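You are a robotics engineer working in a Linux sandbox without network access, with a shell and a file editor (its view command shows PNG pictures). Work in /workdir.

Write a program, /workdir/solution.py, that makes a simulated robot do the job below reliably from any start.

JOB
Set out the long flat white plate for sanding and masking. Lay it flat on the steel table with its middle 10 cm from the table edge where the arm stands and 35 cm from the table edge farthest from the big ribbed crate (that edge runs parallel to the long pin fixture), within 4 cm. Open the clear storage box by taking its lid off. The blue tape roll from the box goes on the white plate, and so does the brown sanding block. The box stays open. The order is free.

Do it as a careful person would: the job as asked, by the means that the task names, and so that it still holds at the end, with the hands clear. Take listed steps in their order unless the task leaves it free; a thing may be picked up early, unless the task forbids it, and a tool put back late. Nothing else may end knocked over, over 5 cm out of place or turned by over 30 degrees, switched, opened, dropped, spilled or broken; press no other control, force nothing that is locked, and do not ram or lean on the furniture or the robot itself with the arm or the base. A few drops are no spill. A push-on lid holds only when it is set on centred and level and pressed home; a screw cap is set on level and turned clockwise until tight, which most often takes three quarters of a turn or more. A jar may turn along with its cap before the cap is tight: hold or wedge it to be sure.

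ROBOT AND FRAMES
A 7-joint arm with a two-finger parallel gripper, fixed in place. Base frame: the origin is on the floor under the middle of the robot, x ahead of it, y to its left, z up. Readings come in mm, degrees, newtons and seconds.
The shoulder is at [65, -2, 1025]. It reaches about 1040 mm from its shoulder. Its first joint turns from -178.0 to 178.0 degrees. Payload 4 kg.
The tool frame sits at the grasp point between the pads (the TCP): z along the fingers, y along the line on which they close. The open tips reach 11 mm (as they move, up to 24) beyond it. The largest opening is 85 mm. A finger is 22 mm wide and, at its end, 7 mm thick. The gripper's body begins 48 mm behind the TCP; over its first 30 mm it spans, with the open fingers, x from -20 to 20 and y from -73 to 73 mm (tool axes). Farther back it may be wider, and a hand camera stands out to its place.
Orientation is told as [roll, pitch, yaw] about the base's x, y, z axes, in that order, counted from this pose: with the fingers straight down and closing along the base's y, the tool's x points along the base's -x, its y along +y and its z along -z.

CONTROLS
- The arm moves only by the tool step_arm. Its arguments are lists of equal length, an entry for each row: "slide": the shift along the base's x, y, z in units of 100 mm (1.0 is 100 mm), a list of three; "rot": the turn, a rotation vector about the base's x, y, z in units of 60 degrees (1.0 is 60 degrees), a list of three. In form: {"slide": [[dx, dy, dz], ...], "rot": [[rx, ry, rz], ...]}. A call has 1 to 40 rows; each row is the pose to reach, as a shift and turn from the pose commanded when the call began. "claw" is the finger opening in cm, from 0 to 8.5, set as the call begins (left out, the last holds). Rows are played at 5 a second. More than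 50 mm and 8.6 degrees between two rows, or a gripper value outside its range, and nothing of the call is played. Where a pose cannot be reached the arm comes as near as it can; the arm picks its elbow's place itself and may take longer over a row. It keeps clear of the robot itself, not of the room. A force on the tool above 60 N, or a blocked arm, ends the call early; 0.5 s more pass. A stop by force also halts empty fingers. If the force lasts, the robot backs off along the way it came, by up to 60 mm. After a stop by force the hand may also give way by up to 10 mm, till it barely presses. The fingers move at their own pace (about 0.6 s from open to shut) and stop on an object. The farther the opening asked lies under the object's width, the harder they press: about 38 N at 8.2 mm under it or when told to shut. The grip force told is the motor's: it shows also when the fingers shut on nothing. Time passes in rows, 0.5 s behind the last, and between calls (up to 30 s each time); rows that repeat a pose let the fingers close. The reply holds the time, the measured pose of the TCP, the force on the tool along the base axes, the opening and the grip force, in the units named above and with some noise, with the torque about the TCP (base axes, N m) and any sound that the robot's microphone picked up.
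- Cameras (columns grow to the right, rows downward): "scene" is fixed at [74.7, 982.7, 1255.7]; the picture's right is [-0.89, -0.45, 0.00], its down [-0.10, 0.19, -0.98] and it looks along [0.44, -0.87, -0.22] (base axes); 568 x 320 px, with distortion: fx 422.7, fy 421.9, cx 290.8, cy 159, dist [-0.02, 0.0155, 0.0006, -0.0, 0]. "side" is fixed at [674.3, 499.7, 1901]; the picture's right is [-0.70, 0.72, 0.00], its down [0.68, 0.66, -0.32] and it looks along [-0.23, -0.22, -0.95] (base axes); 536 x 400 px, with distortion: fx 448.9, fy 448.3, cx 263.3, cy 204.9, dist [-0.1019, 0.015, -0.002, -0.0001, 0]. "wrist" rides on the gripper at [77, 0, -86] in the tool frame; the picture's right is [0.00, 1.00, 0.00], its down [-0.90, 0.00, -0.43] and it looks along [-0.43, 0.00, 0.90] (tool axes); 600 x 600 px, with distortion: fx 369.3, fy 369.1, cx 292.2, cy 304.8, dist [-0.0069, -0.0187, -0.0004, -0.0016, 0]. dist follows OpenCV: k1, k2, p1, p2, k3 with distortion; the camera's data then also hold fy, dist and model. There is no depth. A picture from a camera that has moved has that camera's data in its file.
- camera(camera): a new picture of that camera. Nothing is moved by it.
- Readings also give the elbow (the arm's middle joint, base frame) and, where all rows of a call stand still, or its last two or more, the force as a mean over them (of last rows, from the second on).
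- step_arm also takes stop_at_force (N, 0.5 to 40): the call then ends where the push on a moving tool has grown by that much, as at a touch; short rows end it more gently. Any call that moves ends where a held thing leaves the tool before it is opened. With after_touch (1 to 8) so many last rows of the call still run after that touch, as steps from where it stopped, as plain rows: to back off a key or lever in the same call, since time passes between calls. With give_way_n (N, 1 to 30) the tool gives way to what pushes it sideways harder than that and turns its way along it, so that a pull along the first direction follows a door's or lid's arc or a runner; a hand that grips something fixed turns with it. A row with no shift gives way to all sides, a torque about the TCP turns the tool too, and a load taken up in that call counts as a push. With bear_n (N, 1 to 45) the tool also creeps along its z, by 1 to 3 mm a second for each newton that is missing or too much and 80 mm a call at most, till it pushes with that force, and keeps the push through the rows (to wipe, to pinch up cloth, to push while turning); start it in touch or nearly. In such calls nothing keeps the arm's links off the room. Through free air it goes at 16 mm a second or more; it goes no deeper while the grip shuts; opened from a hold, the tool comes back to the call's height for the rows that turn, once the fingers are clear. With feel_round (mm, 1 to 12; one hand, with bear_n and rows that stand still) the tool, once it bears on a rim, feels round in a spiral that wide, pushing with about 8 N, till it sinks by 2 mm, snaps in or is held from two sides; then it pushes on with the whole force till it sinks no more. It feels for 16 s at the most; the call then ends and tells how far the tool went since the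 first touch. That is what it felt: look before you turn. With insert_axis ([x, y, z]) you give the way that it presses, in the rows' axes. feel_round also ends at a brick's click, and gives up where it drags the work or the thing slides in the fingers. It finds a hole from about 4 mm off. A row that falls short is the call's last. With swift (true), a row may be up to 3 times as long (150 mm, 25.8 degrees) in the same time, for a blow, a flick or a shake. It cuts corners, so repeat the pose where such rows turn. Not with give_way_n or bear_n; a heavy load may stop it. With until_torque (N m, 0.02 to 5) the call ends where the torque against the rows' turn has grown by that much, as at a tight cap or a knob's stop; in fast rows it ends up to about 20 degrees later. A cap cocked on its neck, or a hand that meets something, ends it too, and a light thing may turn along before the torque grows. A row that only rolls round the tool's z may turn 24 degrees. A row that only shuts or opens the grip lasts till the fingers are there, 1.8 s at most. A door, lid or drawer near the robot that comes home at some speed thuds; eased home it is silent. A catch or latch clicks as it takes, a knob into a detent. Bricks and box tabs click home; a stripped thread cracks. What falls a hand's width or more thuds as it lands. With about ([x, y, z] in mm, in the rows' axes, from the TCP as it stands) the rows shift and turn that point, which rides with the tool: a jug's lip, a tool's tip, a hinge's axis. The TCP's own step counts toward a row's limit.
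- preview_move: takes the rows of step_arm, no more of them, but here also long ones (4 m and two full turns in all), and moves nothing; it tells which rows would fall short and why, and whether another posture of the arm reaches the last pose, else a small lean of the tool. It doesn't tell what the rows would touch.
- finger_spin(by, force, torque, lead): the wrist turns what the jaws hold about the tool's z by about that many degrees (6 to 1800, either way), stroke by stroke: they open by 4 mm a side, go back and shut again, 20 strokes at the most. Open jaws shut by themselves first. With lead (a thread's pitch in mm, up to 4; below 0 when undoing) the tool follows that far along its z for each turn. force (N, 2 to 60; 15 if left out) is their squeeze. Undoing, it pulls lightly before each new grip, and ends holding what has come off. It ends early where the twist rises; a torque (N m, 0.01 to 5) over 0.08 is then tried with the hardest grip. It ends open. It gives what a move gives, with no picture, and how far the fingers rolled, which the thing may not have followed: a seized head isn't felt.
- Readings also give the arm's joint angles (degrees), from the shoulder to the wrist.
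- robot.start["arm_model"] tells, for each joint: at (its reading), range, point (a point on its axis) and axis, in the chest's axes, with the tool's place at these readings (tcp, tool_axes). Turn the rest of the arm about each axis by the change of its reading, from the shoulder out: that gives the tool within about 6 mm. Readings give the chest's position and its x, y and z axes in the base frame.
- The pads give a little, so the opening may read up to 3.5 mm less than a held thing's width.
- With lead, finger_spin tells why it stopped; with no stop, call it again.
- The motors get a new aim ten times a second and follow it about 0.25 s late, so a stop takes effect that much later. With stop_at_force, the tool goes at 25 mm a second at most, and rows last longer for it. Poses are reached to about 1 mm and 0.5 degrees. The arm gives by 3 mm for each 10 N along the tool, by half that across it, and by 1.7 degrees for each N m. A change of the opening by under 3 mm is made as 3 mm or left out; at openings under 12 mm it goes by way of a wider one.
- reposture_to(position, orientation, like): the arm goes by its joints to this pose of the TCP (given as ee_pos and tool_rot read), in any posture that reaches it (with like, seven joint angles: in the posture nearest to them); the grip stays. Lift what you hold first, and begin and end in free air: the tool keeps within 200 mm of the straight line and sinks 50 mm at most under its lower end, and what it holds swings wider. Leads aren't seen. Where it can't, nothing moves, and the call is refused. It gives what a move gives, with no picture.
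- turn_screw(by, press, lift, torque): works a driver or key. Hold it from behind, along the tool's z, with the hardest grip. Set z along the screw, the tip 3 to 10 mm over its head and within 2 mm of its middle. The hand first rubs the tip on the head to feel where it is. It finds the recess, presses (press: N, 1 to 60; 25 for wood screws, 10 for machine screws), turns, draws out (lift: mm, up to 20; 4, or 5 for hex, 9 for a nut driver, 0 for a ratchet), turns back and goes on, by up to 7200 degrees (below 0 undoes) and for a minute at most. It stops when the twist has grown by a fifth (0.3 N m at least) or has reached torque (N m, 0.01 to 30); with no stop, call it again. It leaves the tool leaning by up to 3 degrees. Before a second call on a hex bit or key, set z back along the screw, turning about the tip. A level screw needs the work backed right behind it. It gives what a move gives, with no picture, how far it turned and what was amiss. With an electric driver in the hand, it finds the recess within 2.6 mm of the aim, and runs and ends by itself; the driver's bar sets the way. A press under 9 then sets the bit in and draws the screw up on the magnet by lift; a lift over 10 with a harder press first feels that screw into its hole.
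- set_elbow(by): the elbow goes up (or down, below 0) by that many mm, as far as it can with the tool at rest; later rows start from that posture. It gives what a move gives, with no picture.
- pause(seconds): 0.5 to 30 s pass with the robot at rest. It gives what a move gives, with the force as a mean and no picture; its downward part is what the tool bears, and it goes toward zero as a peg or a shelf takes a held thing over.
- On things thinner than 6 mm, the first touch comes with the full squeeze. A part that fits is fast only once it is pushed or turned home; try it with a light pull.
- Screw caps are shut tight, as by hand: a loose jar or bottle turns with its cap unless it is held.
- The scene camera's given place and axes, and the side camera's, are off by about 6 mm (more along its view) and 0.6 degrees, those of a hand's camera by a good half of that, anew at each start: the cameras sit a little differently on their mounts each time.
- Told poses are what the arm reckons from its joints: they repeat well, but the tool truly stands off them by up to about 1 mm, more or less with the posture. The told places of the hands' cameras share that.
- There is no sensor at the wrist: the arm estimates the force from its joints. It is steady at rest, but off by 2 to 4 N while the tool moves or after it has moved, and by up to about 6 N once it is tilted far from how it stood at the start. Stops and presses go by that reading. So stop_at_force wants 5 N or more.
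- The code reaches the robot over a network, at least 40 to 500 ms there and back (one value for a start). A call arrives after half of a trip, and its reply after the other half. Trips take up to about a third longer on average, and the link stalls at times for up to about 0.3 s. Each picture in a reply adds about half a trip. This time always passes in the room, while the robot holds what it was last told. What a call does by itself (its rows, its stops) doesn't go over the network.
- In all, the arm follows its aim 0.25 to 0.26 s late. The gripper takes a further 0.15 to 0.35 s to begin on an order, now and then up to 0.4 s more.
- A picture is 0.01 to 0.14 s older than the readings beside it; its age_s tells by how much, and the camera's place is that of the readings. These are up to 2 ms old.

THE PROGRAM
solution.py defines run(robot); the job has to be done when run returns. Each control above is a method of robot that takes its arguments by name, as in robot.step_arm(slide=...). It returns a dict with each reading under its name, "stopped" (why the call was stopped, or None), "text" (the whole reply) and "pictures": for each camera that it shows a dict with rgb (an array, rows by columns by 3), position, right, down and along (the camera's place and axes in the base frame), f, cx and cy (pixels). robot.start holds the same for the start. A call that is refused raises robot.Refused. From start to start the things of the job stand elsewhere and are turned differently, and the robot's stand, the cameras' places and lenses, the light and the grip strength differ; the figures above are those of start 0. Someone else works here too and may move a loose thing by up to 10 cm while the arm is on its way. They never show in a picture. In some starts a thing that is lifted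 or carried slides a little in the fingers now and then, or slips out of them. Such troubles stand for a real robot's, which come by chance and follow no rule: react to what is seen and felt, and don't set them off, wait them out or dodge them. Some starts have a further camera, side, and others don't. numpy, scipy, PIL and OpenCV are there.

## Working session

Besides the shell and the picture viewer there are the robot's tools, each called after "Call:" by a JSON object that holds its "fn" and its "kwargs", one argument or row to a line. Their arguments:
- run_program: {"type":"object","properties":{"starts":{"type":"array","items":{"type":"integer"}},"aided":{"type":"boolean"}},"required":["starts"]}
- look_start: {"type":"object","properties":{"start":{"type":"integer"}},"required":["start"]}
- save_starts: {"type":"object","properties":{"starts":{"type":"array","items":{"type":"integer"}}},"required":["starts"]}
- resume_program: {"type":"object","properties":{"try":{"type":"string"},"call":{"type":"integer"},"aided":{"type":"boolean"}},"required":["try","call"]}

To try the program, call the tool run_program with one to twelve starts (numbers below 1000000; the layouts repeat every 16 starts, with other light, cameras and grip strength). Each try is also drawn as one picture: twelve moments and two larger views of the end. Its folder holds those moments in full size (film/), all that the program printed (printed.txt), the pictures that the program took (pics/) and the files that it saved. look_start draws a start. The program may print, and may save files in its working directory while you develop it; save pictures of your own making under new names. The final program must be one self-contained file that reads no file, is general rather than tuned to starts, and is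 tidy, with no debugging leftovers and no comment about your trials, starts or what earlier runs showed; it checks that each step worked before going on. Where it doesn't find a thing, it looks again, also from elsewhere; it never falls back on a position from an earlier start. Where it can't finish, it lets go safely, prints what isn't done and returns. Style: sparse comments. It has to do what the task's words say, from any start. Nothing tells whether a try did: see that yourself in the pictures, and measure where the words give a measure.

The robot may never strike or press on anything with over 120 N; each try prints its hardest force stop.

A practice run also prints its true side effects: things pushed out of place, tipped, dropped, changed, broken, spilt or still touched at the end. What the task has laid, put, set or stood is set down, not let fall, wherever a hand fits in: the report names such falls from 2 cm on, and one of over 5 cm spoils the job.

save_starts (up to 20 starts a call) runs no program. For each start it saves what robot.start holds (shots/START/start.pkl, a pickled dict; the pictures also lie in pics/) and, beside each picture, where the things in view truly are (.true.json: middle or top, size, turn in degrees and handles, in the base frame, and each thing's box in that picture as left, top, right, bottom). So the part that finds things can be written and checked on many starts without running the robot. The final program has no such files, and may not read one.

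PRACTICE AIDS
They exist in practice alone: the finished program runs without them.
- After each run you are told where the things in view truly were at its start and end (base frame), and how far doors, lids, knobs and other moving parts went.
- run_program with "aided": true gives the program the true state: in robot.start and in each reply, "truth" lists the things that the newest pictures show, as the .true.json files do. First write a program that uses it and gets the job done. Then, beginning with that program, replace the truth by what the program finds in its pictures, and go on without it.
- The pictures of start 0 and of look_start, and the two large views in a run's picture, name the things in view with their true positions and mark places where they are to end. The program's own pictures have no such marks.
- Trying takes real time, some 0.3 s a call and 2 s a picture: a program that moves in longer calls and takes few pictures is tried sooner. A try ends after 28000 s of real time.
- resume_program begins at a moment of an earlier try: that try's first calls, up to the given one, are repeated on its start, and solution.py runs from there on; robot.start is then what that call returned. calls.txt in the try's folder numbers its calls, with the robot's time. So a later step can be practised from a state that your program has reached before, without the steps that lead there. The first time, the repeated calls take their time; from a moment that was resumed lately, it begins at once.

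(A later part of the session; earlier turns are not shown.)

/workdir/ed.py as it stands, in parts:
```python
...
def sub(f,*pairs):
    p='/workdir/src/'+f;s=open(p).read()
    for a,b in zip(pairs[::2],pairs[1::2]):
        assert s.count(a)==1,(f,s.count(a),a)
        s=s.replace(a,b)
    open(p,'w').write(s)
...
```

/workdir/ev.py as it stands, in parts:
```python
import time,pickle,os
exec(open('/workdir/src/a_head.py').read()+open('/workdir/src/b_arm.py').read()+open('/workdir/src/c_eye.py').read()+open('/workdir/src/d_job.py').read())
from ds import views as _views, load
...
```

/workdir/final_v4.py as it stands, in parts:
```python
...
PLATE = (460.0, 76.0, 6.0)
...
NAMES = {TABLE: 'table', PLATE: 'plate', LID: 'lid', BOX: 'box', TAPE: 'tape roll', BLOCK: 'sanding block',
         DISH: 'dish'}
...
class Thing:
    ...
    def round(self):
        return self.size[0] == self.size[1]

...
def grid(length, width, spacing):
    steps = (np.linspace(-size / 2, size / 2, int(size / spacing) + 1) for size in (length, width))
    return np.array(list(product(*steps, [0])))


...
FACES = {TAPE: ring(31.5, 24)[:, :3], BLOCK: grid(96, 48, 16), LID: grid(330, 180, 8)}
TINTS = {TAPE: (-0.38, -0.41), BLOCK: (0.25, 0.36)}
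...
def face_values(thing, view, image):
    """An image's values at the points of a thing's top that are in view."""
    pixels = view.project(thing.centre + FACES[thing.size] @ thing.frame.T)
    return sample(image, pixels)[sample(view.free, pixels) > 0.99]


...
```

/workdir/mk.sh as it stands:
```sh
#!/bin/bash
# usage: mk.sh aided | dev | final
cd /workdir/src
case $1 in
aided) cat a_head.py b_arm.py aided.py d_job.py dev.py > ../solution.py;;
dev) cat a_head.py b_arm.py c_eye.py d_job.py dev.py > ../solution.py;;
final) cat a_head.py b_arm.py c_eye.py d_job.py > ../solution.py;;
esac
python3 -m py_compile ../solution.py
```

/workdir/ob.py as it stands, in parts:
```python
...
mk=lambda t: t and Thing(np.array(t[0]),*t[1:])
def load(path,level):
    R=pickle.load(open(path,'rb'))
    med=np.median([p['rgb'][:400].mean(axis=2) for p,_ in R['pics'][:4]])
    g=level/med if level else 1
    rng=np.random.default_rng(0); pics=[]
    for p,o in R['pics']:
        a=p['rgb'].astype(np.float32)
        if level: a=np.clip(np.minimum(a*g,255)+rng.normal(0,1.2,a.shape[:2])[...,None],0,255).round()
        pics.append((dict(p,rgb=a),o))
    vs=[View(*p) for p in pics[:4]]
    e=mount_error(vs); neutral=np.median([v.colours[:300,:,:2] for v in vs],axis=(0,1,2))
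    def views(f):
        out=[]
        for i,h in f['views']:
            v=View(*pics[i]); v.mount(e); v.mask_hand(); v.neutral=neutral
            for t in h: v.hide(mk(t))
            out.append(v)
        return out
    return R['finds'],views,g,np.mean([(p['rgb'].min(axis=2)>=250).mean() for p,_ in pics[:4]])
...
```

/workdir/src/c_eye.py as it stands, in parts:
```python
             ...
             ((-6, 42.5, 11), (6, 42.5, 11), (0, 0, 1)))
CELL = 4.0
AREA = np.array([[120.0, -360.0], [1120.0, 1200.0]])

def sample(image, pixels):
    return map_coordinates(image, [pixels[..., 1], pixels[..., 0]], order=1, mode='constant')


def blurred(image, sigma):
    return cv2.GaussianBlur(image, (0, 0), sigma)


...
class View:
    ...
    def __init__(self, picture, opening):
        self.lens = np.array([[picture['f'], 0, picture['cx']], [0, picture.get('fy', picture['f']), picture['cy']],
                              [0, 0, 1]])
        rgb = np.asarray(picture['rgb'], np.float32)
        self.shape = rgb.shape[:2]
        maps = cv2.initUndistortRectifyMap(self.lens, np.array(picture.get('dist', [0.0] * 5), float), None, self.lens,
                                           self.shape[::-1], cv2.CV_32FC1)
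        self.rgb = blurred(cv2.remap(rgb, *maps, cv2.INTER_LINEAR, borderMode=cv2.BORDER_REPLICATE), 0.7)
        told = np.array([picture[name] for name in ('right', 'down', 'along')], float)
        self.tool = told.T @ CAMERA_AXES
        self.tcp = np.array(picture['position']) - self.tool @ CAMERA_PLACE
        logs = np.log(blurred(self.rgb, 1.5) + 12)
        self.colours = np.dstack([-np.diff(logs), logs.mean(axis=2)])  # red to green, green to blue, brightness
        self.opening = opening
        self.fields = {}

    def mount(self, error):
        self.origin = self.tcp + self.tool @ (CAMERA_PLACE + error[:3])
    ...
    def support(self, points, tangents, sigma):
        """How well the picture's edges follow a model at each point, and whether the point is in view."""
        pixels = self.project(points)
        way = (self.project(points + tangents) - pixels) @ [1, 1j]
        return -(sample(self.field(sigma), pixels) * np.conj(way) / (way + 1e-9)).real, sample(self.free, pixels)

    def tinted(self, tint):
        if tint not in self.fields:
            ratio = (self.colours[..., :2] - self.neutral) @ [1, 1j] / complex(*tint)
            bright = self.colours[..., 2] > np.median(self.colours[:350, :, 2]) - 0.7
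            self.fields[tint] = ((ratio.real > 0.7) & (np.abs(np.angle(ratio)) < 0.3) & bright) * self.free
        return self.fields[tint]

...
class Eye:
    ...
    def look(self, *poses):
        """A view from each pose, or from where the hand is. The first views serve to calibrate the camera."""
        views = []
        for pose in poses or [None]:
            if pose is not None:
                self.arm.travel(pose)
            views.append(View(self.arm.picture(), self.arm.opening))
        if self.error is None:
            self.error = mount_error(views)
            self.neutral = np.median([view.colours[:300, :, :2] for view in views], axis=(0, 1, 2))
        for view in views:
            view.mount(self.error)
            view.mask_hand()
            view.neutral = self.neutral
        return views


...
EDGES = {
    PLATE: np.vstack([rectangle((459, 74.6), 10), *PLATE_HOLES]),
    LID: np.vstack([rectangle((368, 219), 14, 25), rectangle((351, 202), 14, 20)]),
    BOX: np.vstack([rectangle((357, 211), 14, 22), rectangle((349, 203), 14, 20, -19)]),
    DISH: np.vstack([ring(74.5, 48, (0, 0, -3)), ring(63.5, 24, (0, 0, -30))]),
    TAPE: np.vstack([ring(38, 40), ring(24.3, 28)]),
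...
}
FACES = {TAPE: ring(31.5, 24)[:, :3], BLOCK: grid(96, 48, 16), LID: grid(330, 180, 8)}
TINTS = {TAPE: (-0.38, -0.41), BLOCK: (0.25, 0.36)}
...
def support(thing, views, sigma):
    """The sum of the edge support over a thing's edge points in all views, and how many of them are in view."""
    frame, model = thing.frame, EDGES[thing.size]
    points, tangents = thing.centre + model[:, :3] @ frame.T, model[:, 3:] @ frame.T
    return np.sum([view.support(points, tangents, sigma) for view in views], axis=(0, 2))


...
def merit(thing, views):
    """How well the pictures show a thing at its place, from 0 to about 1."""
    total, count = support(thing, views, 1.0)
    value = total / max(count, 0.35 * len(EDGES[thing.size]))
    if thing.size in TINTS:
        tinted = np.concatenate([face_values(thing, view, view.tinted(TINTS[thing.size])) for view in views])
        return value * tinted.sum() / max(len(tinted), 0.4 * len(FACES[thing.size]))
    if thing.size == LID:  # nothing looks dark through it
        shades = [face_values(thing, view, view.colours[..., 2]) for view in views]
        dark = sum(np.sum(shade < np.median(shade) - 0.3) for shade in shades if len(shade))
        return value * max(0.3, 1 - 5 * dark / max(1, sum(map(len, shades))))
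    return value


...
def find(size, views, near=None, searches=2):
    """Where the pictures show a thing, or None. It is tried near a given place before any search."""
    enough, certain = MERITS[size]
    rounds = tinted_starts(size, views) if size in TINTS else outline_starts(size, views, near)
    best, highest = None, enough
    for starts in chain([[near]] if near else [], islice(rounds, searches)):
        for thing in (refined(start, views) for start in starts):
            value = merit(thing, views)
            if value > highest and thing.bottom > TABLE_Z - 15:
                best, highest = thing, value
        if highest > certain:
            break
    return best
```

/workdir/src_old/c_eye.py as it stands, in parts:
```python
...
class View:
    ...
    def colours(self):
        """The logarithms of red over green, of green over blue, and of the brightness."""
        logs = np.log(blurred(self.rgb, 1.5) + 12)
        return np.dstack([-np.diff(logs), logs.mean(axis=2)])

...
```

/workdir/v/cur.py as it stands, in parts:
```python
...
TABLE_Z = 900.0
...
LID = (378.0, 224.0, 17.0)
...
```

View /workdir/v/o3.png

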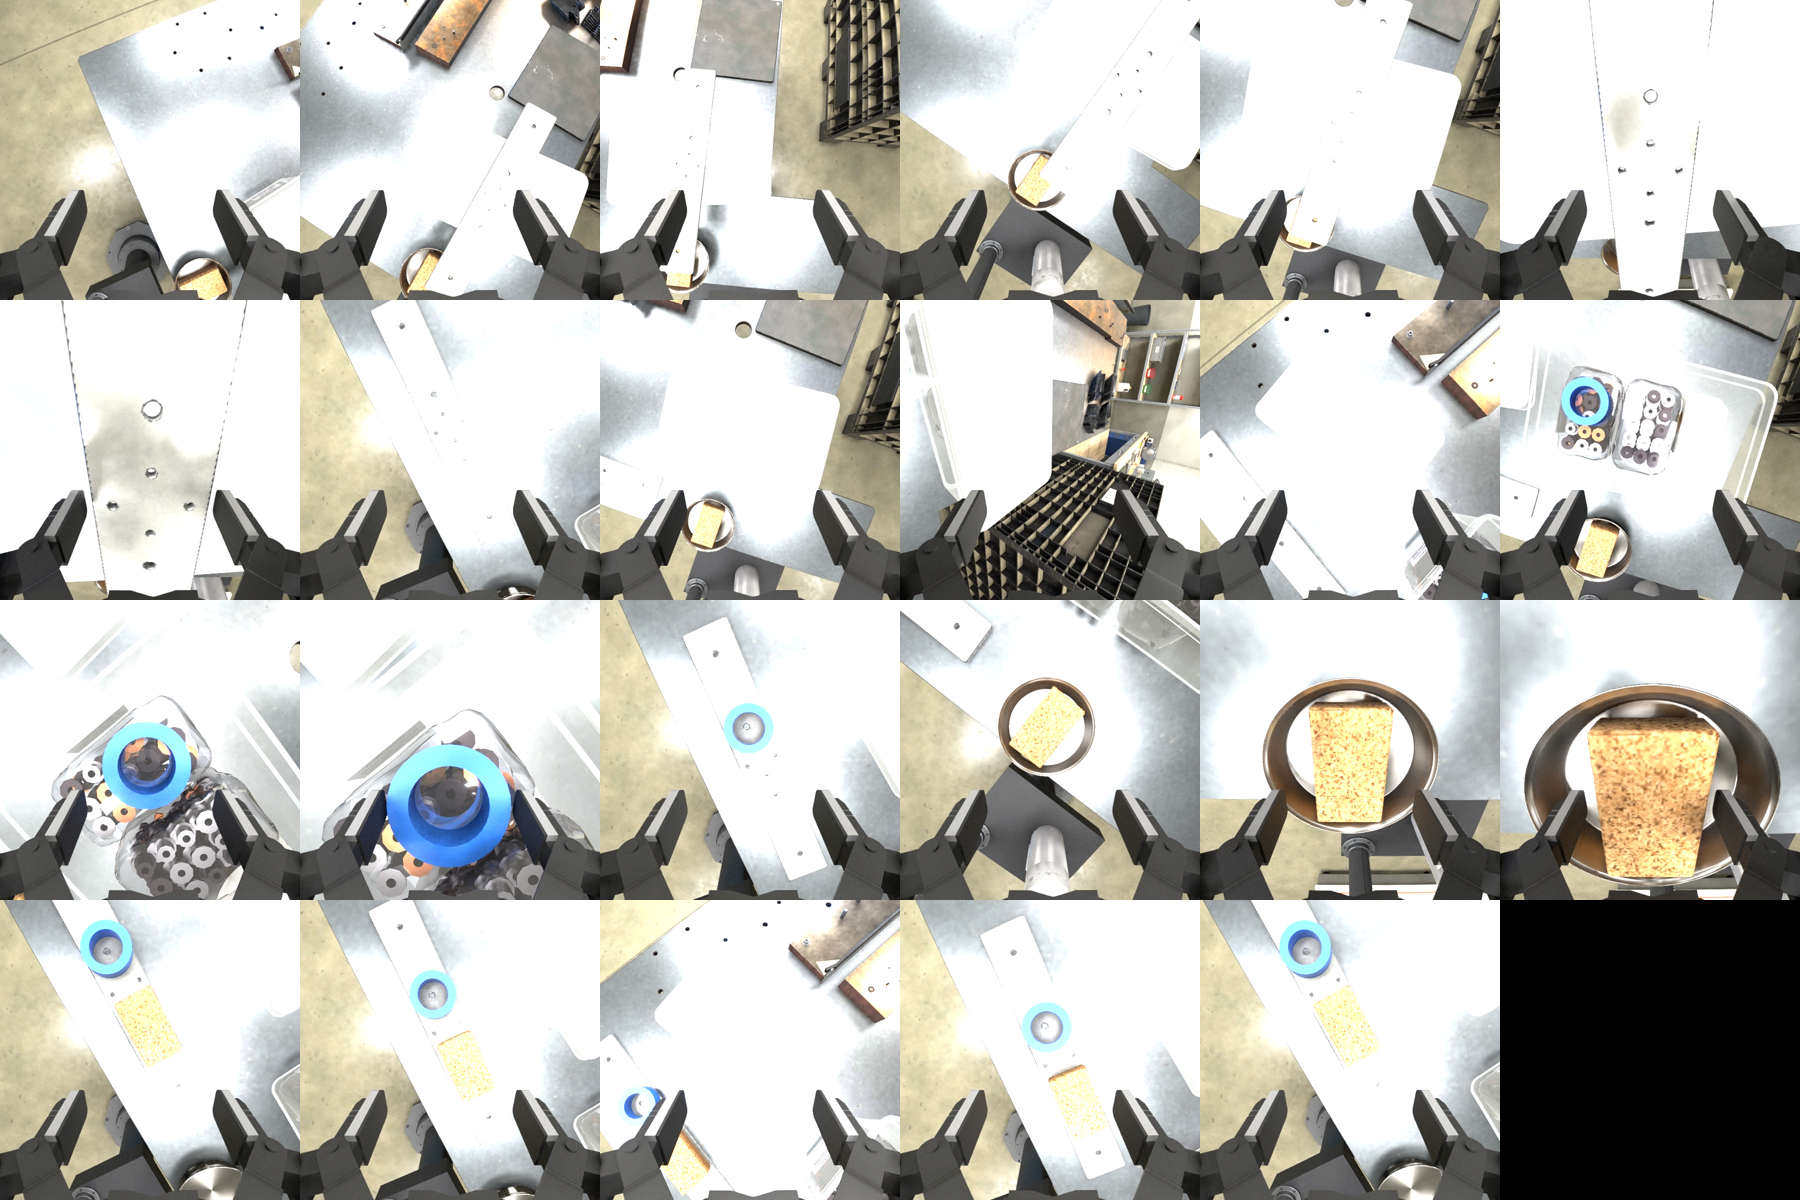

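```bash
cd /workdir && sleep 200; cat ob205.txt; cat > o4.py <<'E'
import sys; sys.argv=['x','final_v4.py','0']
exec(open('ob.py').read().split("if __name__")[0])
FACES[PLATE]=grid(440,56,14)
np.set_printoptions(suppress=True,linewidth=150)
for level in (0,205,250):
    S=collections.defaultdict(list)
    for path in sorted(glob.glob('runs/*/rec.pkl')):
        finds,views,g,sat=load(path,level)
        ref=np.median([v.colours[:300,:,2] for v in views(finds[0])])
        for f in finds:
            t=mk(f['found'])
            if not t or t.size not in FACES: continue
            for v in views(f):
                if t.size in TINTS:
                    c=np.array([face_values(t,v,v.colours[...,i]) for i in (0,1)]).T
                    if len(c)>10:
                        r=(c-v.neutral)@[1,1j]/complex(*TINTS[t.size]); S[NAMES[t.size]].append([*np.percentile(np.abs(r),[10,50]),*np.percentile(np.angle(r),[10,50,90])])
                else:
                    s=face_values(t,v,v.colours[...,2])
                    if len(s)>30: S[NAMES[t.size]].append(np.percentile(s,[5,20,50])-ref)
    print(level)
    for k,a in S.items(): print(k,len(a)); print(np.percentile(a,[0,5,50,95,100],axis=0).T.round(2))
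E
python3 o4.py
```

```text
[('530000', np.float64(1.46), np.float64(0.25)), ('530003', np.float64(1.38), np.float64(0.24)), ('530004', np.float64(1.34), np.float64(0.22)), ('530007', np.float64(1.43), np.float64(0.27))]
dish survey lo {'ok': 4} true merit [0.83 0.88] t 1.4
lid seek hi {'ok': 1, 'WRONG': 2, 'none': 1} true merit [0.23 0.34] t 10.9
lid seek lo {'ok': 2, 'WRONG': 5, 'none': 1} true merit [0.12 0.34] t 14.2
lid survey hi {'none': 3, 'ok': 1} true merit [0.37 0.49] t 4.8
plate close_in hi {'ok': 4} true merit [0.77 0.81] t 0.3
plate seek hi {'ok': 4} true merit [0.52 0.65] t 3.9
plate seek lo {'ok': 6, 'WRONG': 2} true merit [0.6  0.66] t 0.5
plate survey hi {'none': 1, 'ok': 3} true merit [0.64 0.72] t 4.6
plate transfer hi {'ok': 4} true merit [0.75 0.76] t 0.3
sanding close_in lo {'ok': 3, 'none': 1} true merit [0.39 0.8 ] t 1.7
sanding seek lo {'ok': 3, 'none': 9} true merit [0.03 0.16] t 1.7
sanding survey lo {'none': 2, 'ok': 2} true merit [0.4  0.48] t 3.9
sanding transfer lo {'ok': 4} true merit [0.8  0.91] t 0.3
table survey lo {'ok': 4} true merit [0.82 0.96] t 4.5
tape close_in hi {'ok': 1, 'none': 3} true merit [0.39 0.44] t 2.0
tape seek hi {'none': 4} true merit [0. 0.] t 1.0
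tape seek lo {'none': 8} true merit [0. 0.] t 0.3
tape transfer hi {'ok': 2, 'none': 2} true merit [0.25 0.46] t 0.3
530000 1 plate survey hi none 0.64 None None None
530000 2 lid survey hi none 0.47 None None None
530000 4 sanding survey lo none 0.4 None None None
530000 11 tape seek hi none 0.0 None None None
530000 14 tape seek lo none 0.0 None None None
530000 18 sanding seek lo none 0.21 None None None
530000 20 lid seek lo WRONG 0.24 0.99 [ 249. -204.  125.] 49
530000 21 tape seek lo none 0.0 None None None
530003 2 lid survey hi none 0.51 None None None
530003 4 sanding survey lo none 0.4 None None None
530003 9 lid seek hi WRONG 0.42 0.69 [218.  24. -22.] 12
530003 10 lid seek lo WRONG 0.33 0.87 [ 280. -127.  102.] 29
530003 11 tape seek hi none 0.0 None None None
530003 12 tape close_in hi none 0.39 None None None
530003 14 tape seek lo none 0.0 None None None
530003 18 sanding seek lo none 0.32 None None None
530003 20 lid seek lo WRONG 0.3 0.86 [ 282. -127.  101.] 29
530003 21 tape seek lo none 0.0 None None None
530003 22 sanding seek lo none 0.07 None None None
530004 9 lid seek hi WRONG 0.23 0.71 [267.  66. -52.] 14
530004 11 tape seek hi none 0.0 None None None
530004 12 tape close_in hi none 0.48 None None None
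530004 13 tape transfer hi none 0.25 None None None
530004 14 tape seek lo none 0.0 None None None
530004 15 sanding seek lo none 0.03 None None None
530004 16 sanding close_in lo none 0.39 None None None
530004 18 sanding seek lo none 0.06 None None None
530004 19 plate seek lo WRONG 0.6 0.69 [ -0. 247.   0.] 0
530004 20 lid seek lo none 0.41 None None None
530004 21 tape seek lo none 0.0 None None None
530004 22 sanding seek lo none 0.03 None None None
530007 2 lid survey hi none 0.37 None None None
530007 9 lid seek hi none 0.26 None None None
530007 10 lid seek lo WRONG 0.35 0.75 [ 266. -138.  110.] 32
530007 11 tape seek hi none 0.0 None None None
530007 12 tape close_in hi none 0.4 None None None
530007 13 tape transfer hi none 0.25 None None None
530007 14 tape seek lo none 0.0 None None None
530007 15 sanding seek lo none 0.37 None None None
530007 18 sanding seek lo none 0.11 None None None
530007 19 plate seek lo WRONG 0.62 0.7 [  3. 246.   2.] 0
530007 20 lid seek lo WRONG 0.12 0.61 [309.  69.  44.] 20
530007 21 tape seek lo none 0.0 None None None
530007 22 sanding seek lo none 0.05 None None None
0
plate 116
[[-0.35 -0.26  0.13  0.28  0.34]
 [-0.15 -0.09  0.19  0.35  0.38]
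 [-0.02  0.08  0.26  0.41  0.43]]
lid 67
[[0.04 0.08 0.16 0.25 0.35]
 [0.07 0.11 0.21 0.31 0.39]
 [0.13 0.16 0.27 0.38 0.46]]
sanding block 84
[[ 0.83  0.86  0.9   0.93  0.94]
 [ 0.91  0.93  0.97  1.01  1.02]
 [-0.07 -0.05 -0.02  0.01  0.01]
 [-0.02 -0.02  0.    0.02  0.02]
 [-0.01  0.    0.02  0.03  0.04]]
tape roll 50
[[ 0.77  0.88  1.01  1.1   1.13]
 [ 0.79  0.92  1.06  1.24  1.32]
 [-0.19 -0.12 -0.06 -0.02 -0.02]
 [-0.14 -0.08 -0.03 -0.01 -0.01]
 [-0.1  -0.05 -0.01  0.01  0.02]]
205
plate 116
[[-0.36 -0.27  0.13  0.22  0.23]
 [-0.15 -0.09  0.19  0.23  0.23]
 [-0.02  0.07  0.21  0.23  0.23]]
lid 67
[[0.04 0.08 0.17 0.22 0.23]
 [0.08 0.11 0.2  0.23 0.23]
 [0.13 0.16 0.22 0.23 0.23]]
sanding block 84
[[ 0.47  0.61  0.79  0.95  0.98]
 [ 0.65  0.73  0.89  1.03  1.07]
 [-0.06 -0.02  0.15  0.36  0.43]
 [-0.01  0.03  0.26  0.48  0.53]
 [ 0.05  0.11  0.39  0.56  0.57]]
tape roll 50
[[ 0.65  0.69  0.81  0.97  0.98]
 [ 0.67  0.72  0.88  1.25  1.36]
 [-0.82 -0.77 -0.47 -0.22 -0.2 ]
 [-0.81 -0.72 -0.37 -0.14 -0.11]
 [-0.73 -0.63 -0.33 -0.05 -0.01]]
250
plate 116
[[-0.35 -0.26  0.04  0.05  0.06]
 [-0.14 -0.09  0.04  0.06  0.06]
 [-0.01  0.03  0.05  0.06  0.06]]
lid 67
[[0.03 0.03 0.05 0.06 0.06]
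 [0.03 0.03 0.05 0.06 0.06]
 [0.03 0.03 0.05 0.06 0.06]]
sanding block 83
[[ 0.11  0.23  0.52  0.85  0.93]
 [ 0.25  0.41  0.7   0.99  1.04]
 [-0.05  0.    0.45  0.56  0.58]
 [ 0.06  0.17  0.54  0.6   0.61]
 [ 0.3   0.49  0.59  0.61  0.61]]
tape roll 50
[[ 0.33  0.42  0.71  0.85  0.9 ]
 [ 0.35  0.47  0.77  1.2   1.33]
 [-0.82 -0.82 -0.8  -0.6  -0.55]
 [-0.82 -0.82 -0.73 -0.21 -0.16]
 [-0.82 -0.82 -0.7  -0.09 -0.03]]
```

```bash
cd /workdir && python3 - <<'E'
import glob,numpy as np,json
from PIL import Image
rows={}
for d in sorted(glob.glob('runs/*_start*')):
    if int(d[5:8])<20: continue
    ps=sorted(glob.glob(d+'/pics/[0-9][0-9][0-9]_wrist.png'))[1:5]
    if len(ps)<4: continue
    zs=[json.load(open(p[:-3]+'json'))['position'][2] for p in ps]
    if min(zs)<1350: continue
    a=np.array([np.array(Image.open(p).convert('RGB')) for p in ps])
    rows[int(d.split('start')[1])]=(np.median(a[:,:400].mean(axis=3)),(a.min(axis=3)>=250).mean())
v=np.array(list(rows.values())); print(len(v)); print(np.sort(v[:,0]).round().astype(int)); print([(k,round(r[0]),round(r[1],2)) for k,r in sorted(rows.items(),key=lambda x:-x[1][0])[:8]])
E
```

```text
123
[120 121 122 124 127 129 129 129 129 130 130 130 131 133 133 134 136 136
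 137 137 137 138 138 138 139 140 140 140 140 141 141 141 141 141 141 142
 142 142 142 142 143 143 144 144 144 145 145 145 145 146 146 146 146 146
 147 147 147 147 147 148 148 148 148 149 149 149 149 149 149 150 150 150
 150 150 150 151 151 151 151 151 151 152 152 152 153 153 153 153 154 154
 154 155 155 155 155 155 155 155 155 156 157 157 158 159 160 160 160 160
 160 161 162 163 164 164 165 167 167 169 169 169 172 181 252]
[(520007, 252, np.float64(0.4)), (520004, 181, np.float64(0.12)), (323, 172, np.float64(0.07)), (520010, 169, np.float64(0.08)), (981323, 169, np.float64(0.07)), (520013, 169, np.float64(0.07)), (133, 167, np.float64(0.08)), (11, 167, np.float64(0.06))]
```

```bash
cd /workdir && python3 - <<'E'
import glob,numpy as np,json,cv2
from PIL import Image
for cam in ('scene','side','wrist'):
    rows={}
    for p in sorted(glob.glob('runs/*/pics/000_%s.png'%cam))+sorted(glob.glob('shots/*/pics/000_%s.png'%cam)):
        n=int(p.split('/')[1].split('start')[-1])
        if n in rows: continue
        a=np.array(Image.open(p).convert('RGB')).astype(np.float32)
        if cam=='wrist': a=a[430:,:]; 
        g=a.mean(axis=2)
        rows[n]=(np.median(g),np.median(np.abs(g-cv2.GaussianBlur(g,(0,0),1))),np.log(a[...,0].mean()/a[...,2].mean()))
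    v=np.array(list(rows.values())); ks=np.array(list(rows)); print(cam,len(v))
    for i,name in enumerate(('median','grain','cast')):
        o=np.argsort(v[:,i]); print(' ',name,[(int(ks[j]),round(float(v[j,i]),2)) for j in o[:4]],round(float(np.median(v[:,i])),2),[(int(ks[j]),round(float(v[j,i]),2)) for j in o[-4:]])
E
```

```text
scene 164
  median [(102, 75.0), (1005, 76.67), (18, 78.0), (410001, 78.33)] 94.33 [(21, 114.33), (520006, 115.0), (92242, 117.0), (520015, 117.33)]
  grain [(530009, 0.54), (436726, 0.59), (325, 0.63), (49102, 0.65)] 1.17 [(133, 1.76), (520013, 1.8), (7206, 1.88), (600167, 1.97)]
  cast [(520015, -0.09), (410000, -0.06), (3, -0.05), (20, -0.03)] 0.1 [(20007, 0.23), (594497, 0.24), (9, 0.3), (6085, 0.33)]
side 164
  median [(520009, 88.67), (12, 94.67), (1005, 96.0), (520005, 97.0)] 119.5 [(594497, 143.67), (33, 145.33), (520015, 147.67), (520007, 151.67)]
  grain [(520009, 0.6), (520013, 0.6), (436726, 0.6), (520002, 0.61)] 0.94 [(35, 1.5), (42, 1.53), (827860, 1.54), (600103, 1.6)]
  cast [(4964, -0.06), (32, -0.04), (410015, -0.03), (938981, -0.03)] 0.08 [(325, 0.23), (332, 0.23), (600071, 0.24), (520009, 0.32)]
wrist 164
  median [(19, 21.33), (28, 23.0), (520003, 23.33), (101, 25.0)] 58.83 [(520005, 147.33), (103363, 150.67), (7206, 169.67), (4964, 183.67)]
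  grain [(82, 0.46), (600039, 0.47), (99, 0.49), (547847, 0.49)] 0.79 [(23, 1.47), (42, 1.47), (44, 1.48), (11, 1.58)]
  cast [(0, -0.24), (123456, -0.17), (938981, -0.09), (48, -0.09)] 0.04 [(44, 0.24), (332, 0.25), (335, 0.29), (13, 0.3)]
```

```bash
cd /workdir && cat ed.py && cat > e20.py <<'E'
from ed import *
f='src/c_eye.py'
sub(f,"""CELL = 4.0
""","""WHITE = np.log(255 + 12)
CELL = 4.0
""",
"""        logs = np.log(blurred(self.rgb, 1.5) + 12)
        self.colours = np.dstack([-np.diff(logs), logs.mean(axis=2)])  # red to green, green to blue, brightness
""","""        self.logs = np.log(blurred(self.rgb, 1.5) + 12)
        # red to green, green to blue, brightness
        self.colours = np.dstack([-np.diff(self.logs), self.logs.mean(axis=2)])
        self.burnt = cv2.erode(np.float32(self.rgb.min(axis=2) > 249), np.ones((3, 3)))
""",
"""        return -(sample(self.field(sigma), pixels) * np.conj(way) / (way + 1e-9)).real, sample(self.free, pixels)
""","""        return -(sample(self.field(sigma), pixels) * np.conj(way) / (way + 1e-9)).real, sample(self.legible, pixels)
""",
"""        self.fields = {}

    def field(""","""        self.legible = self.free * (1 - self.burnt)
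        self.fields = {}

    def field(""",
"""            ratio = (self.colours[..., :2] - self.neutral) @ [1, 1j] / complex(*tint)
            bright = self.colours[..., 2] > np.median(self.colours[:350, :, 2]) - 0.7
            self.fields[tint] = ((ratio.real > 0.7) & (np.abs(np.angle(ratio)) < 0.3) & bright) * self.free
""","""            levels = np.r_[0, -np.cumsum(tint + self.neutral[:2])]
            wanted = -np.diff(np.minimum(self.logs[..., [levels.argmin()]] + levels - levels.min(), WHITE))
            seen, wanted = ((colour - self.neutral[:2]) @ [1, 1j] for colour in (self.colours[..., :2], wanted))
            ratio = seen / (wanted + 1e-9)
            bright = self.colours[..., 2] > np.median(self.colours[:350, :, 2]) - 0.7
            alike = (ratio.real > 0.7) & (np.abs(np.angle(ratio)) < 0.3) & (np.abs(seen) > 0.1)
            self.fields[tint] = (alike & bright) * self.free
""",
"view.colours[:300, :, :2]","view.colours[:300]")
E
python3 e20.py; ./mk.sh final; cp solution.py cand.py; cp final_v4.py solution.py
sed -i 's/neutral=np.median(\[v.colours\[:300,:,:2\] for v in vs\],axis=(0,1,2))/neutral=np.median([v.colours[:300,:,:3 if "WHITE" in globals() else 2] for v in vs],axis=(0,1,2))/' ob.py
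cat > o5.py <<'E'
"""true-pose merits only"""
import sys; sys.argv=['x',sys.argv[1],'0',*sys.argv[2:]]
LV=[float(x) for x in sys.argv[3].split(',')]; sys.argv=sys.argv[:3]
exec(open('ob.py').read().split("if __name__")[0])
def job(a):
    path,level=a; finds,views,g,sat=load(path,level); out=[]
    for f in finds:
        t=mk(f['found'])
        if t:
            V=views(f); out.append(((NAMES[t.size].split()[0],f['where'],'hi' if t.top>960 else 'lo'),level,merit(t,V),support(t,V,1.0)[1]/len(EDGES[t.size])))
    return out
with Pool(2) as P: res=sum(P.map(job,[(p,l) for p in sorted(glob.glob('runs/*/rec.pkl')) for l in LV],1),[])
for k in sorted({r[0] for r in res}):
    print('%-24s'%' '.join(k),' | '.join('%.2f %.2f n%.2f'%(*np.percentile([r[2] for r in res if r[:2]==(k,l)],[0,50]),np.median([r[3] for r in res if r[:2]==(k,l)])) for l in LV))
E
time python3 o5.py cand.py 0,180,205,250; python3 o5.py final_v4.py 0,180
```

```text
import sys
def sub(f,*pairs):
    p='/workdir/src/'+f;s=open(p).read()
    for a,b in zip(pairs[::2],pairs[1::2]):
        assert s.count(a)==1,(f,s.count(a),a)
        s=s.replace(a,b)
    open(p,'w').write(s)
def between(f,a,b,new):
    p='/workdir/src/'+f;s=open(p).read()
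    assert s.count(a)==1,(f,s.count(a),a)
    i=s.index(a);j=s.index(b,i+1) if b else len(s)
    open(p,'w').write(s[:i]+new+s[j:])
dish survey lo           0.82 0.90 n2.22 | 0.83 0.90 n2.22 | 0.83 0.89 n2.22 | 0.82 0.86 n2.22
lid seek hi              0.86 0.96 n0.99 | 0.44 0.85 n0.99 | 0.23 0.56 n0.99 | 0.14 0.23 n0.99
lid seek lo              0.87 0.90 n0.99 | 0.30 0.81 n0.99 | 0.12 0.41 n0.99 | 0.05 0.12 n0.99
lid survey hi            0.82 0.89 n1.72 | 0.67 0.76 n1.72 | 0.36 0.47 n1.72 | 0.11 0.15 n1.72
plate close_in hi        0.81 0.85 n0.60 | 0.82 0.84 n0.60 | 0.77 0.83 n0.60 | 0.55 0.71 n0.60
plate close_in lo        0.91 0.98 n0.60 | 0.92 0.99 n0.60 | 0.92 0.98 n0.60 | 0.88 0.93 n0.60
plate seek hi            0.81 0.84 n0.93 | 0.69 0.79 n0.93 | 0.52 0.69 n0.93 | 0.28 0.40 n0.93
plate seek lo            0.70 0.90 n0.93 | 0.65 0.83 n0.93 | 0.59 0.74 n0.93 | 0.32 0.56 n0.93
plate survey hi          0.79 0.84 n2.46 | 0.71 0.80 n2.46 | 0.62 0.71 n2.46 | 0.38 0.47 n2.46
plate transfer hi        0.73 0.77 n0.50 | 0.75 0.77 n0.50 | 0.74 0.77 n0.50 | 0.62 0.67 n0.50
plate transfer lo        0.71 0.81 n0.48 | 0.73 0.83 n0.48 | 0.73 0.83 n0.48 | 0.73 0.81 n0.48
sanding close_in lo      0.89 0.98 n1.00 | 0.92 0.98 n1.00 | 0.39 0.90 n1.00 | 0.04 0.09 n1.00
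sanding seek lo          0.87 0.93 n1.00 | 0.45 0.92 n1.00 | 0.03 0.34 n1.00 | 0.00 0.00 n1.00
sanding survey lo        0.96 1.01 n1.93 | 0.86 0.99 n1.93 | 0.28 0.51 n1.93 | 0.00 0.00 n1.92
sanding transfer lo      0.75 0.90 n1.00 | 0.77 0.92 n1.00 | 0.77 0.91 n1.00 | 0.36 0.57 n1.00
table survey lo          0.83 1.00 n1.48 | 0.84 0.98 n1.48 | 0.82 0.96 n1.48 | 0.64 0.84 n1.48
tape close_in hi         1.02 1.05 n1.00 | 1.04 1.05 n1.00 | 0.39 0.67 n1.00 | 0.00 0.11 n1.00
tape seek hi             1.08 1.10 n1.00 | 0.00 1.07 n1.00 | 0.00 0.00 n1.00 | 0.00 0.00 n1.00
tape seek lo             1.08 1.10 n1.00 | 0.00 1.08 n1.00 | 0.00 0.00 n1.00 | 0.00 0.00 n1.00
tape transfer hi         0.56 0.71 n0.94 | 0.45 0.70 n0.94 | 0.25 0.57 n0.94 | 0.21 0.38 n0.94
dish survey lo           0.82 0.90 n2.22 | 0.83 0.90 n2.22
lid seek hi              0.86 0.96 n0.99 | 0.44 0.85 n0.99
lid seek lo              0.87 0.90 n0.99 | 0.30 0.81 n0.99
lid survey hi            0.82 0.89 n1.72 | 0.67 0.76 n1.72
plate close_in hi        0.81 0.85 n0.60 | 0.82 0.84 n0.60
plate close_in lo        0.91 0.98 n0.60 | 0.92 0.99 n0.60
plate seek hi            0.81 0.84 n0.93 | 0.69 0.79 n0.93
plate seek lo            0.70 0.90 n0.93 | 0.65 0.83 n0.93
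plate survey hi          0.79 0.84 n2.46 | 0.71 0.80 n2.46
plate transfer hi        0.73 0.77 n0.50 | 0.75 0.77 n0.50
plate transfer lo        0.71 0.81 n0.48 | 0.73 0.83 n0.48
sanding close_in lo      0.89 0.98 n1.00 | 0.92 0.98 n1.00
sanding seek lo          0.87 0.93 n1.00 | 0.45 0.92 n1.00
sanding survey lo        0.96 1.01 n1.93 | 0.86 0.99 n1.93
sanding transfer lo      0.75 0.90 n1.00 | 0.77 0.92 n1.00
table survey lo          0.83 1.00 n1.48 | 0.84 0.98 n1.48
tape close_in hi         1.02 1.05 n1.00 | 1.04 1.05 n1.00
tape seek hi             1.08 1.10 n1.00 | 0.00 1.07 n1.00
tape seek lo             1.08 1.10 n1.00 | 0.00 1.08 n1.00
tape transfer hi         0.56 0.71 n0.94 | 0.45 0.70 n0.94Traceback (most recent call last):
  File "/workdir/e20.py", line 3, in <module>
    sub(f,"""CELL = 4.0
    ~~~^^^^^^^^^^^^^^^^
    ""","""WHITE = np.log(255 + 12)
    ^^^^^^^^^^^^^^^^^^^^^^^^^^^^^^^
    ...<28 lines>...
    """,
    ^^^^
    "view.colours[:300, :, :2]","view.colours[:300]")
    ^^^^^^^^^^^^^^^^^^^^^^^^^^^^^^^^^^^^^^^^^^^^^^^^^
  File "/workdir/ed.py", line 3, in sub
    p='/workdir/src/'+f;s=open(p).read()
                          ~~~~^^^
FileNotFoundError: [Errno 2] No such file or directory: '/workdir/src/src/c_eye.py'

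real	1m36.354s
user	2m57.393s
sys	0m8.128s
```

```bash
cd /workdir && sed -i "s#f='src/c_eye.py'#f='c_eye.py'#" e20.py && python3 e20.py && cat > mkc.sh <<'E'
#!/bin/bash
cd /workdir/src; cat a_head.py b_arm.py c_eye.py d_job.py > ../cand.py; python3 -m py_compile ../cand.py
E
chmod +x mkc.sh; ./mkc.sh; python3 o5.py cand.py 0,180,205,250
```

```text
dish survey lo           0.82 0.90 n2.22 | 0.83 0.90 n2.22 | 0.84 0.90 n2.21 | 0.83 0.89 n2.18
lid seek hi              0.86 0.97 n0.98 | 0.86 0.93 n0.92 | 0.65 0.84 n0.69 | 0.40 0.64 n0.25
lid seek lo              0.87 0.90 n0.99 | 0.78 0.88 n0.91 | 0.33 0.79 n0.53 | 0.13 0.33 n0.14
lid survey hi            0.82 0.89 n1.72 | 0.81 0.87 n1.51 | 0.70 0.81 n1.05 | 0.51 0.71 n0.31
plate close_in hi        0.81 0.85 n0.60 | 0.82 0.84 n0.60 | 0.77 0.84 n0.58 | 0.67 0.77 n0.55
plate close_in lo        0.91 0.98 n0.60 | 0.92 0.99 n0.60 | 0.93 0.98 n0.60 | 0.92 0.93 n0.60
plate seek hi            0.81 0.84 n0.93 | 0.71 0.81 n0.93 | 0.63 0.74 n0.89 | 0.45 0.55 n0.73
plate seek lo            0.70 0.90 n0.93 | 0.67 0.84 n0.92 | 0.64 0.79 n0.91 | 0.50 0.66 n0.82
plate survey hi          0.79 0.84 n2.46 | 0.74 0.81 n2.43 | 0.67 0.74 n2.35 | 0.54 0.63 n1.88
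plate transfer hi        0.73 0.77 n0.50 | 0.75 0.77 n0.50 | 0.74 0.77 n0.49 | 0.67 0.72 n0.47
plate transfer lo        0.71 0.81 n0.48 | 0.73 0.83 n0.48 | 0.74 0.83 n0.47 | 0.77 0.81 n0.47
sanding close_in lo      0.89 0.98 n1.00 | 0.92 0.98 n1.00 | 0.93 0.98 n1.00 | 0.87 0.97 n1.00
sanding seek lo          0.87 0.93 n1.00 | 0.86 0.94 n1.00 | 0.81 0.92 n1.00 | 0.28 0.80 n1.00
sanding survey lo        0.96 1.01 n1.93 | 0.95 1.00 n1.93 | 0.91 1.00 n1.93 | 0.84 0.95 n1.92
sanding transfer lo      0.75 0.90 n1.00 | 0.77 0.92 n1.00 | 0.78 0.92 n1.00 | 0.78 0.91 n1.00
table survey lo          0.83 1.00 n1.48 | 0.84 0.98 n1.48 | 0.82 0.96 n1.43 | 0.77 0.90 n1.36
tape close_in hi         1.02 1.05 n1.00 | 1.04 1.05 n1.00 | 0.88 1.04 n1.00 | 0.20 0.68 n1.00
tape seek hi             1.08 1.10 n1.00 | 1.01 1.10 n1.00 | 0.63 1.06 n1.00 | 0.09 1.06 n1.00
tape seek lo             1.08 1.10 n1.00 | 1.07 1.10 n1.00 | 1.08 1.09 n1.00 | 0.81 1.03 n1.00
tape transfer hi         0.56 0.71 n0.94 | 0.60 0.72 n0.94 | 0.46 0.70 n0.94 | 0.32 0.72 n0.94
```

```bash
cd /workdir && cat > o6.py <<'E'
import sys; sys.argv=['x','cand.py','0']
exec(open('ob.py').read().split("if __name__")[0])
np.set_printoptions(suppress=True,linewidth=170,precision=2)
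for path in sorted(glob.glob('runs/*/rec.pkl')):
    f0,v0,_,_=load(path,0); finds,views,g,sat=load(path,250)
    V=views(finds[0]); c=np.vstack([v.colours[:300].reshape(-1,3) for v in V]); ok=np.concatenate([v.rgb[:300].max(axis=2).ravel()<247 for v in V])
    hi=ok&(c[:,2]>np.percentile(c[ok,2],70))
    print(path[14:20],'neutral',v0(f0[0])[0].neutral,V[0].neutral,'unburnt',np.median(c[ok],axis=0),'brightest unburnt',np.median(c[hi],axis=0))
    for f in finds:
        t=mk(f['found'])
        if t and t.size in TINTS:
            V=views(f)
            if merit(t,V)<0.55: v=V[0]; print('   ',NAMES[t.size],f['where'],round(merit(t,V),2),np.median([face_values(t,v,v.rgb[...,i]) for i in range(3)],axis=1))
E
python3 o6.py
```

```text
530000 neutral [-0.01  0.03  5.02] [0.   0.01 5.54] unburnt [0.02 0.06 5.3 ] brightest unburnt [-0.01  0.02  5.44]
530001 neutral [-0.02  0.03  5.04] [0.   0.   5.53] unburnt [0.01 0.06 5.29] brightest unburnt [-0.03  0.02  5.44]
530002 neutral [-0.    0.05  5.07] [0.   0.03 5.53] unburnt [0.03 0.08 5.2 ] brightest unburnt [-0.    0.05  5.43]
530003 neutral [-0.    0.03  5.07] [0.   0.01 5.54] unburnt [0.03 0.07 5.26] brightest unburnt [-0.01  0.02  5.44]
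530004 neutral [-0.03 -0.    5.08] [0.   0.   5.54] unburnt [-0.    0.04  5.3 ] brightest unburnt [-0.04 -0.01  5.46]
    sanding block seek 0.43 [254.6  254.55 225.2 ]
    sanding block seek 0.44 [254.62 254.54 216.4 ]
    sanding block seek 0.28 [254.6  254.57 226.98]
530005 neutral [-0.05 -0.02  5.09] [-0.    0.    5.54] unburnt [-0.02  0.04  5.32] brightest unburnt [-0.01  0.13  5.45]
530006 neutral [0.02 0.04 4.93] [0.   0.02 5.53] unburnt [0.05 0.07 5.29] brightest unburnt [0.   0.02 5.45]
530007 neutral [-0.01  0.01  5.02] [0.   0.   5.54] unburnt [0.02 0.05 5.26] brightest unburnt [-0.03 -0.01  5.43]
    sanding block seek 0.54 [254.63 254.47 206.98]
530008 neutral [-0.02  0.02  5.06] [0.   0.   5.55] unburnt [0.01 0.06 5.31] brightest unburnt [-0.04  0.01  5.45]
530009 neutral [-0.06  0.02  5.02] [-0.01  0.    5.54] unburnt [-0.03  0.07  5.25] brightest unburnt [-0.03  0.09  5.44]
    tape roll seek 0.09 [134.14 232.75 254.53]
    tape roll close_in 0.2 [125.84 227.09 254.61]
    tape roll transfer 0.32 [ 92.86 172.26 254.29]
```

```bash
cd /workdir && cp src_old7/c_eye.py src/c_eye.py && cat > e21.py <<'E'
from ed import *
f='c_eye.py'
sub(f,"""CELL = 4.0
""","""BURNT = 249  # from here on a colour channel has lost its detail
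CELL = 4.0
""",
"""        self.opening = opening
""","""        self.burnt = cv2.erode(np.float32(self.rgb.min(axis=2) > BURNT), np.ones((3, 3)))
        self.opening = opening
""",
"""        \"\"\"How well the picture's edges follow a model at each point, and whether the point is in view.\"\"\"
""","""        \"\"\"How well the picture's edges follow a model at each point, and whether an edge could show there.\"\"\"
""",
"""        return -(sample(self.field(sigma), pixels) * np.conj(way) / (way + 1e-9)).real, sample(self.free, pixels)
""","""        return -(sample(self.field(sigma), pixels) * np.conj(way) / (way + 1e-9)).real, sample(self.legible, pixels)
""",
"""        self.fields = {}

    def field(""","""        self.legible = self.free * (1 - self.burnt)
        self.fields = {}

    def field(""",
"""            ratio = (self.colours[..., :2] - self.neutral) @ [1, 1j] / complex(*tint)
            bright = self.colours[..., 2] > np.median(self.colours[:350, :, 2]) - 0.7
            self.fields[tint] = ((ratio.real > 0.7) & (np.abs(np.angle(ratio)) < 0.3) & bright) * self.free
        return self.fields[tint]
""","""            ratio = (self.colours - self.neutral)[..., :2] @ [1, 1j] / complex(*tint)
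            bright = self.colours[..., 2] > np.median(self.colours[:350, :, 2]) - 0.7
            strength, spread = np.where(self.rgb.max(axis=2) > BURNT, [[[0.15]], [[0.95]]], [[[0.7]], [[0.3]]])
            self.fields[tint] = ((ratio.real > strength) & (np.abs(np.angle(ratio)) < spread) & bright) * self.free
        return self.fields[tint]

    @property
    def dark(self):
        \"\"\"The brightness below which nothing is white. The more the pictures burn out, the higher it lies.\"\"\"
        return 2 * self.neutral[2] - np.log(BURNT) - 0.3
""",
"view.colours[:300, :, :2]","view.colours[:300]",
"LID: grid(330, 180, 8)}","LID: grid(330, 180, 8), PLATE: grid(440, 48, 16)}",
"""    if thing.size == LID:  # nothing looks dark through it
        shades = [face_values(thing, view, view.colours[..., 2]) for view in views]
        dark = sum(np.sum(shade < np.median(shade) - 0.3) for shade in shades if len(shade))
""","""    if thing.size in FACES:
        shades = [face_values(thing, view, view.colours[..., 2]) for view in views]
        contrast = 0.3 if thing.size == LID else np.inf  # nothing looks dark through the lid
        dark = sum(np.sum(shade < max(views[0].dark, np.median(shade) - contrast)) for shade in shades if len(shade))
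""",
"""    best, highest = None, enough
""","""    best, highest, strongest = None, 0, 0
""",
"""            if value > highest and thing.bottom > TABLE_Z - 15:
                best, highest = thing, value
""","""            evidence = (value - 0.35) * support(thing, views, 1.0)[1]
            if value > enough and evidence > strongest and thing.bottom > TABLE_Z - 15:
                best, highest, strongest = thing, value, evidence
""")
E
python3 e21.py; ./mkc.sh; sed -i 's/"WHITE" in globals/"BURNT" in globals/' ob.py;  python3 o5.py cand.py 0,205,250; V=1 timeout 480 python3 ob.py cand.py 250 table,lid,plate 530000,530003,530004,530007
```

```text
dish survey lo           0.82 0.90 n2.22 | 0.84 0.90 n2.21 | 0.83 0.89 n2.18
lid seek hi              0.86 0.97 n0.98 | 0.65 0.84 n0.69 | 0.40 0.64 n0.25
lid seek lo              0.87 0.90 n0.99 | 0.33 0.79 n0.53 | 0.13 0.33 n0.14
lid survey hi            0.82 0.89 n1.72 | 0.70 0.81 n1.05 | 0.51 0.71 n0.31
plate close_in hi        0.81 0.85 n0.60 | 0.77 0.84 n0.58 | 0.67 0.77 n0.55
plate close_in lo        0.91 0.98 n0.60 | 0.93 0.98 n0.60 | 0.92 0.93 n0.60
plate seek hi            0.81 0.84 n0.93 | 0.63 0.74 n0.89 | 0.45 0.55 n0.73
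plate seek lo            0.70 0.90 n0.93 | 0.60 0.79 n0.91 | 0.41 0.64 n0.82
plate survey hi          0.77 0.84 n2.46 | 0.66 0.74 n2.35 | 0.53 0.62 n1.88
plate transfer hi        0.73 0.77 n0.50 | 0.74 0.77 n0.49 | 0.42 0.70 n0.47
plate transfer lo        0.71 0.81 n0.48 | 0.74 0.83 n0.47 | 0.60 0.68 n0.47
sanding close_in lo      0.89 0.98 n1.00 | 0.93 0.98 n1.00 | 0.89 0.96 n1.00
sanding seek lo          0.87 0.93 n1.00 | 0.81 0.92 n1.00 | 0.36 0.80 n1.00
sanding survey lo        0.96 1.01 n1.93 | 0.91 1.00 n1.93 | 0.85 0.95 n1.92
sanding transfer lo      0.75 0.90 n1.00 | 0.78 0.92 n1.00 | 0.80 0.91 n1.00
table survey lo          0.83 1.00 n1.48 | 0.82 0.96 n1.43 | 0.77 0.90 n1.36
tape close_in hi         1.02 1.05 n1.00 | 1.03 1.05 n1.00 | 1.01 1.02 n1.00
tape seek hi             1.08 1.10 n1.00 | 1.05 1.09 n1.00 | 0.91 1.06 n1.00
tape seek lo             1.08 1.10 n1.00 | 1.08 1.09 n1.00 | 0.90 1.04 n1.00
tape transfer hi         0.56 0.71 n0.94 | 0.61 0.73 n0.94 | 0.62 0.90 n0.94
[('530000', np.float64(1.78), np.float64(0.38)), ('530003', np.float64(1.69), np.float64(0.39)), ('530004', np.float64(1.64), np.float64(0.38)), ('530007', np.float64(1.75), np.float64(0.4))]
lid seek hi {'near': 2, 'WRONG': 1, 'none': 1} true merit [0.4  0.56] t 13.5
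lid seek lo {'WRONG': 2, 'none': 6} true merit [0.13 0.27] t 13.9
lid survey hi {'none': 4} true merit [0.64 0.78] t 5.8
plate close_in hi {'ok': 4} true merit [0.72 0.76] t 0.3
plate seek hi {'ok': 3, 'none': 1} true merit [0.49 0.52] t 9.1
plate seek lo {'ok': 4, 'none': 3, 'WRONG': 1} true merit [0.41 0.52] t 6.0
plate survey hi {'none': 3, 'ok': 1} true merit [0.59 0.62] t 5.2
plate transfer hi {'ok': 4} true merit [0.67 0.71] t 0.3
table survey lo {'ok': 3, 'WRONG': 1} true merit [0.77 0.84] t 3.8
530000 1 plate survey hi none 0.63 None None None
530000 2 lid survey hi none 0.8 None None None
530000 9 lid seek hi near 0.69 0.68 [-0. -2. 12.] 3
530000 10 lid seek lo WRONG 0.41 0.94 [-31. 242.  15.] 36
530000 19 plate seek lo none 0.46 None None None
530000 20 lid seek lo WRONG 0.15 0.94 [-11. 187.  68.] 39
530003 2 lid survey hi none 0.99 None None None
530003 9 lid seek hi near 0.67 0.62 [8. 1. 2.] 0
530003 10 lid seek lo none 0.27 None None None
530003 19 plate seek lo none 0.41 None None None
530003 20 lid seek lo none 0.25 None None None
530004 1 plate survey hi none 0.59 None None None
530004 2 lid survey hi none 0.76 None None None
530004 9 lid seek hi WRONG 0.45 0.78 [ 94. -39. -88.] 11
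530004 10 lid seek lo none 0.47 None None None
530004 19 plate seek lo WRONG 0.44 0.66 [-19.  55. 152.] 0
530004 20 lid seek lo none 0.32 None None None
530007 0 table survey lo WRONG 0.77 0.88 [-0. 78.  0.] 0
530007 1 plate survey hi none 0.62 None None None
530007 2 lid survey hi none 0.64 None None None
530007 5 plate seek hi none 0.49 None None None
530007 9 lid seek hi none 0.4 None None None
530007 10 lid seek lo none 0.27 None None None
530007 19 plate seek lo none 0.44 None None None
530007 20 lid seek lo none 0.13 None None None
```

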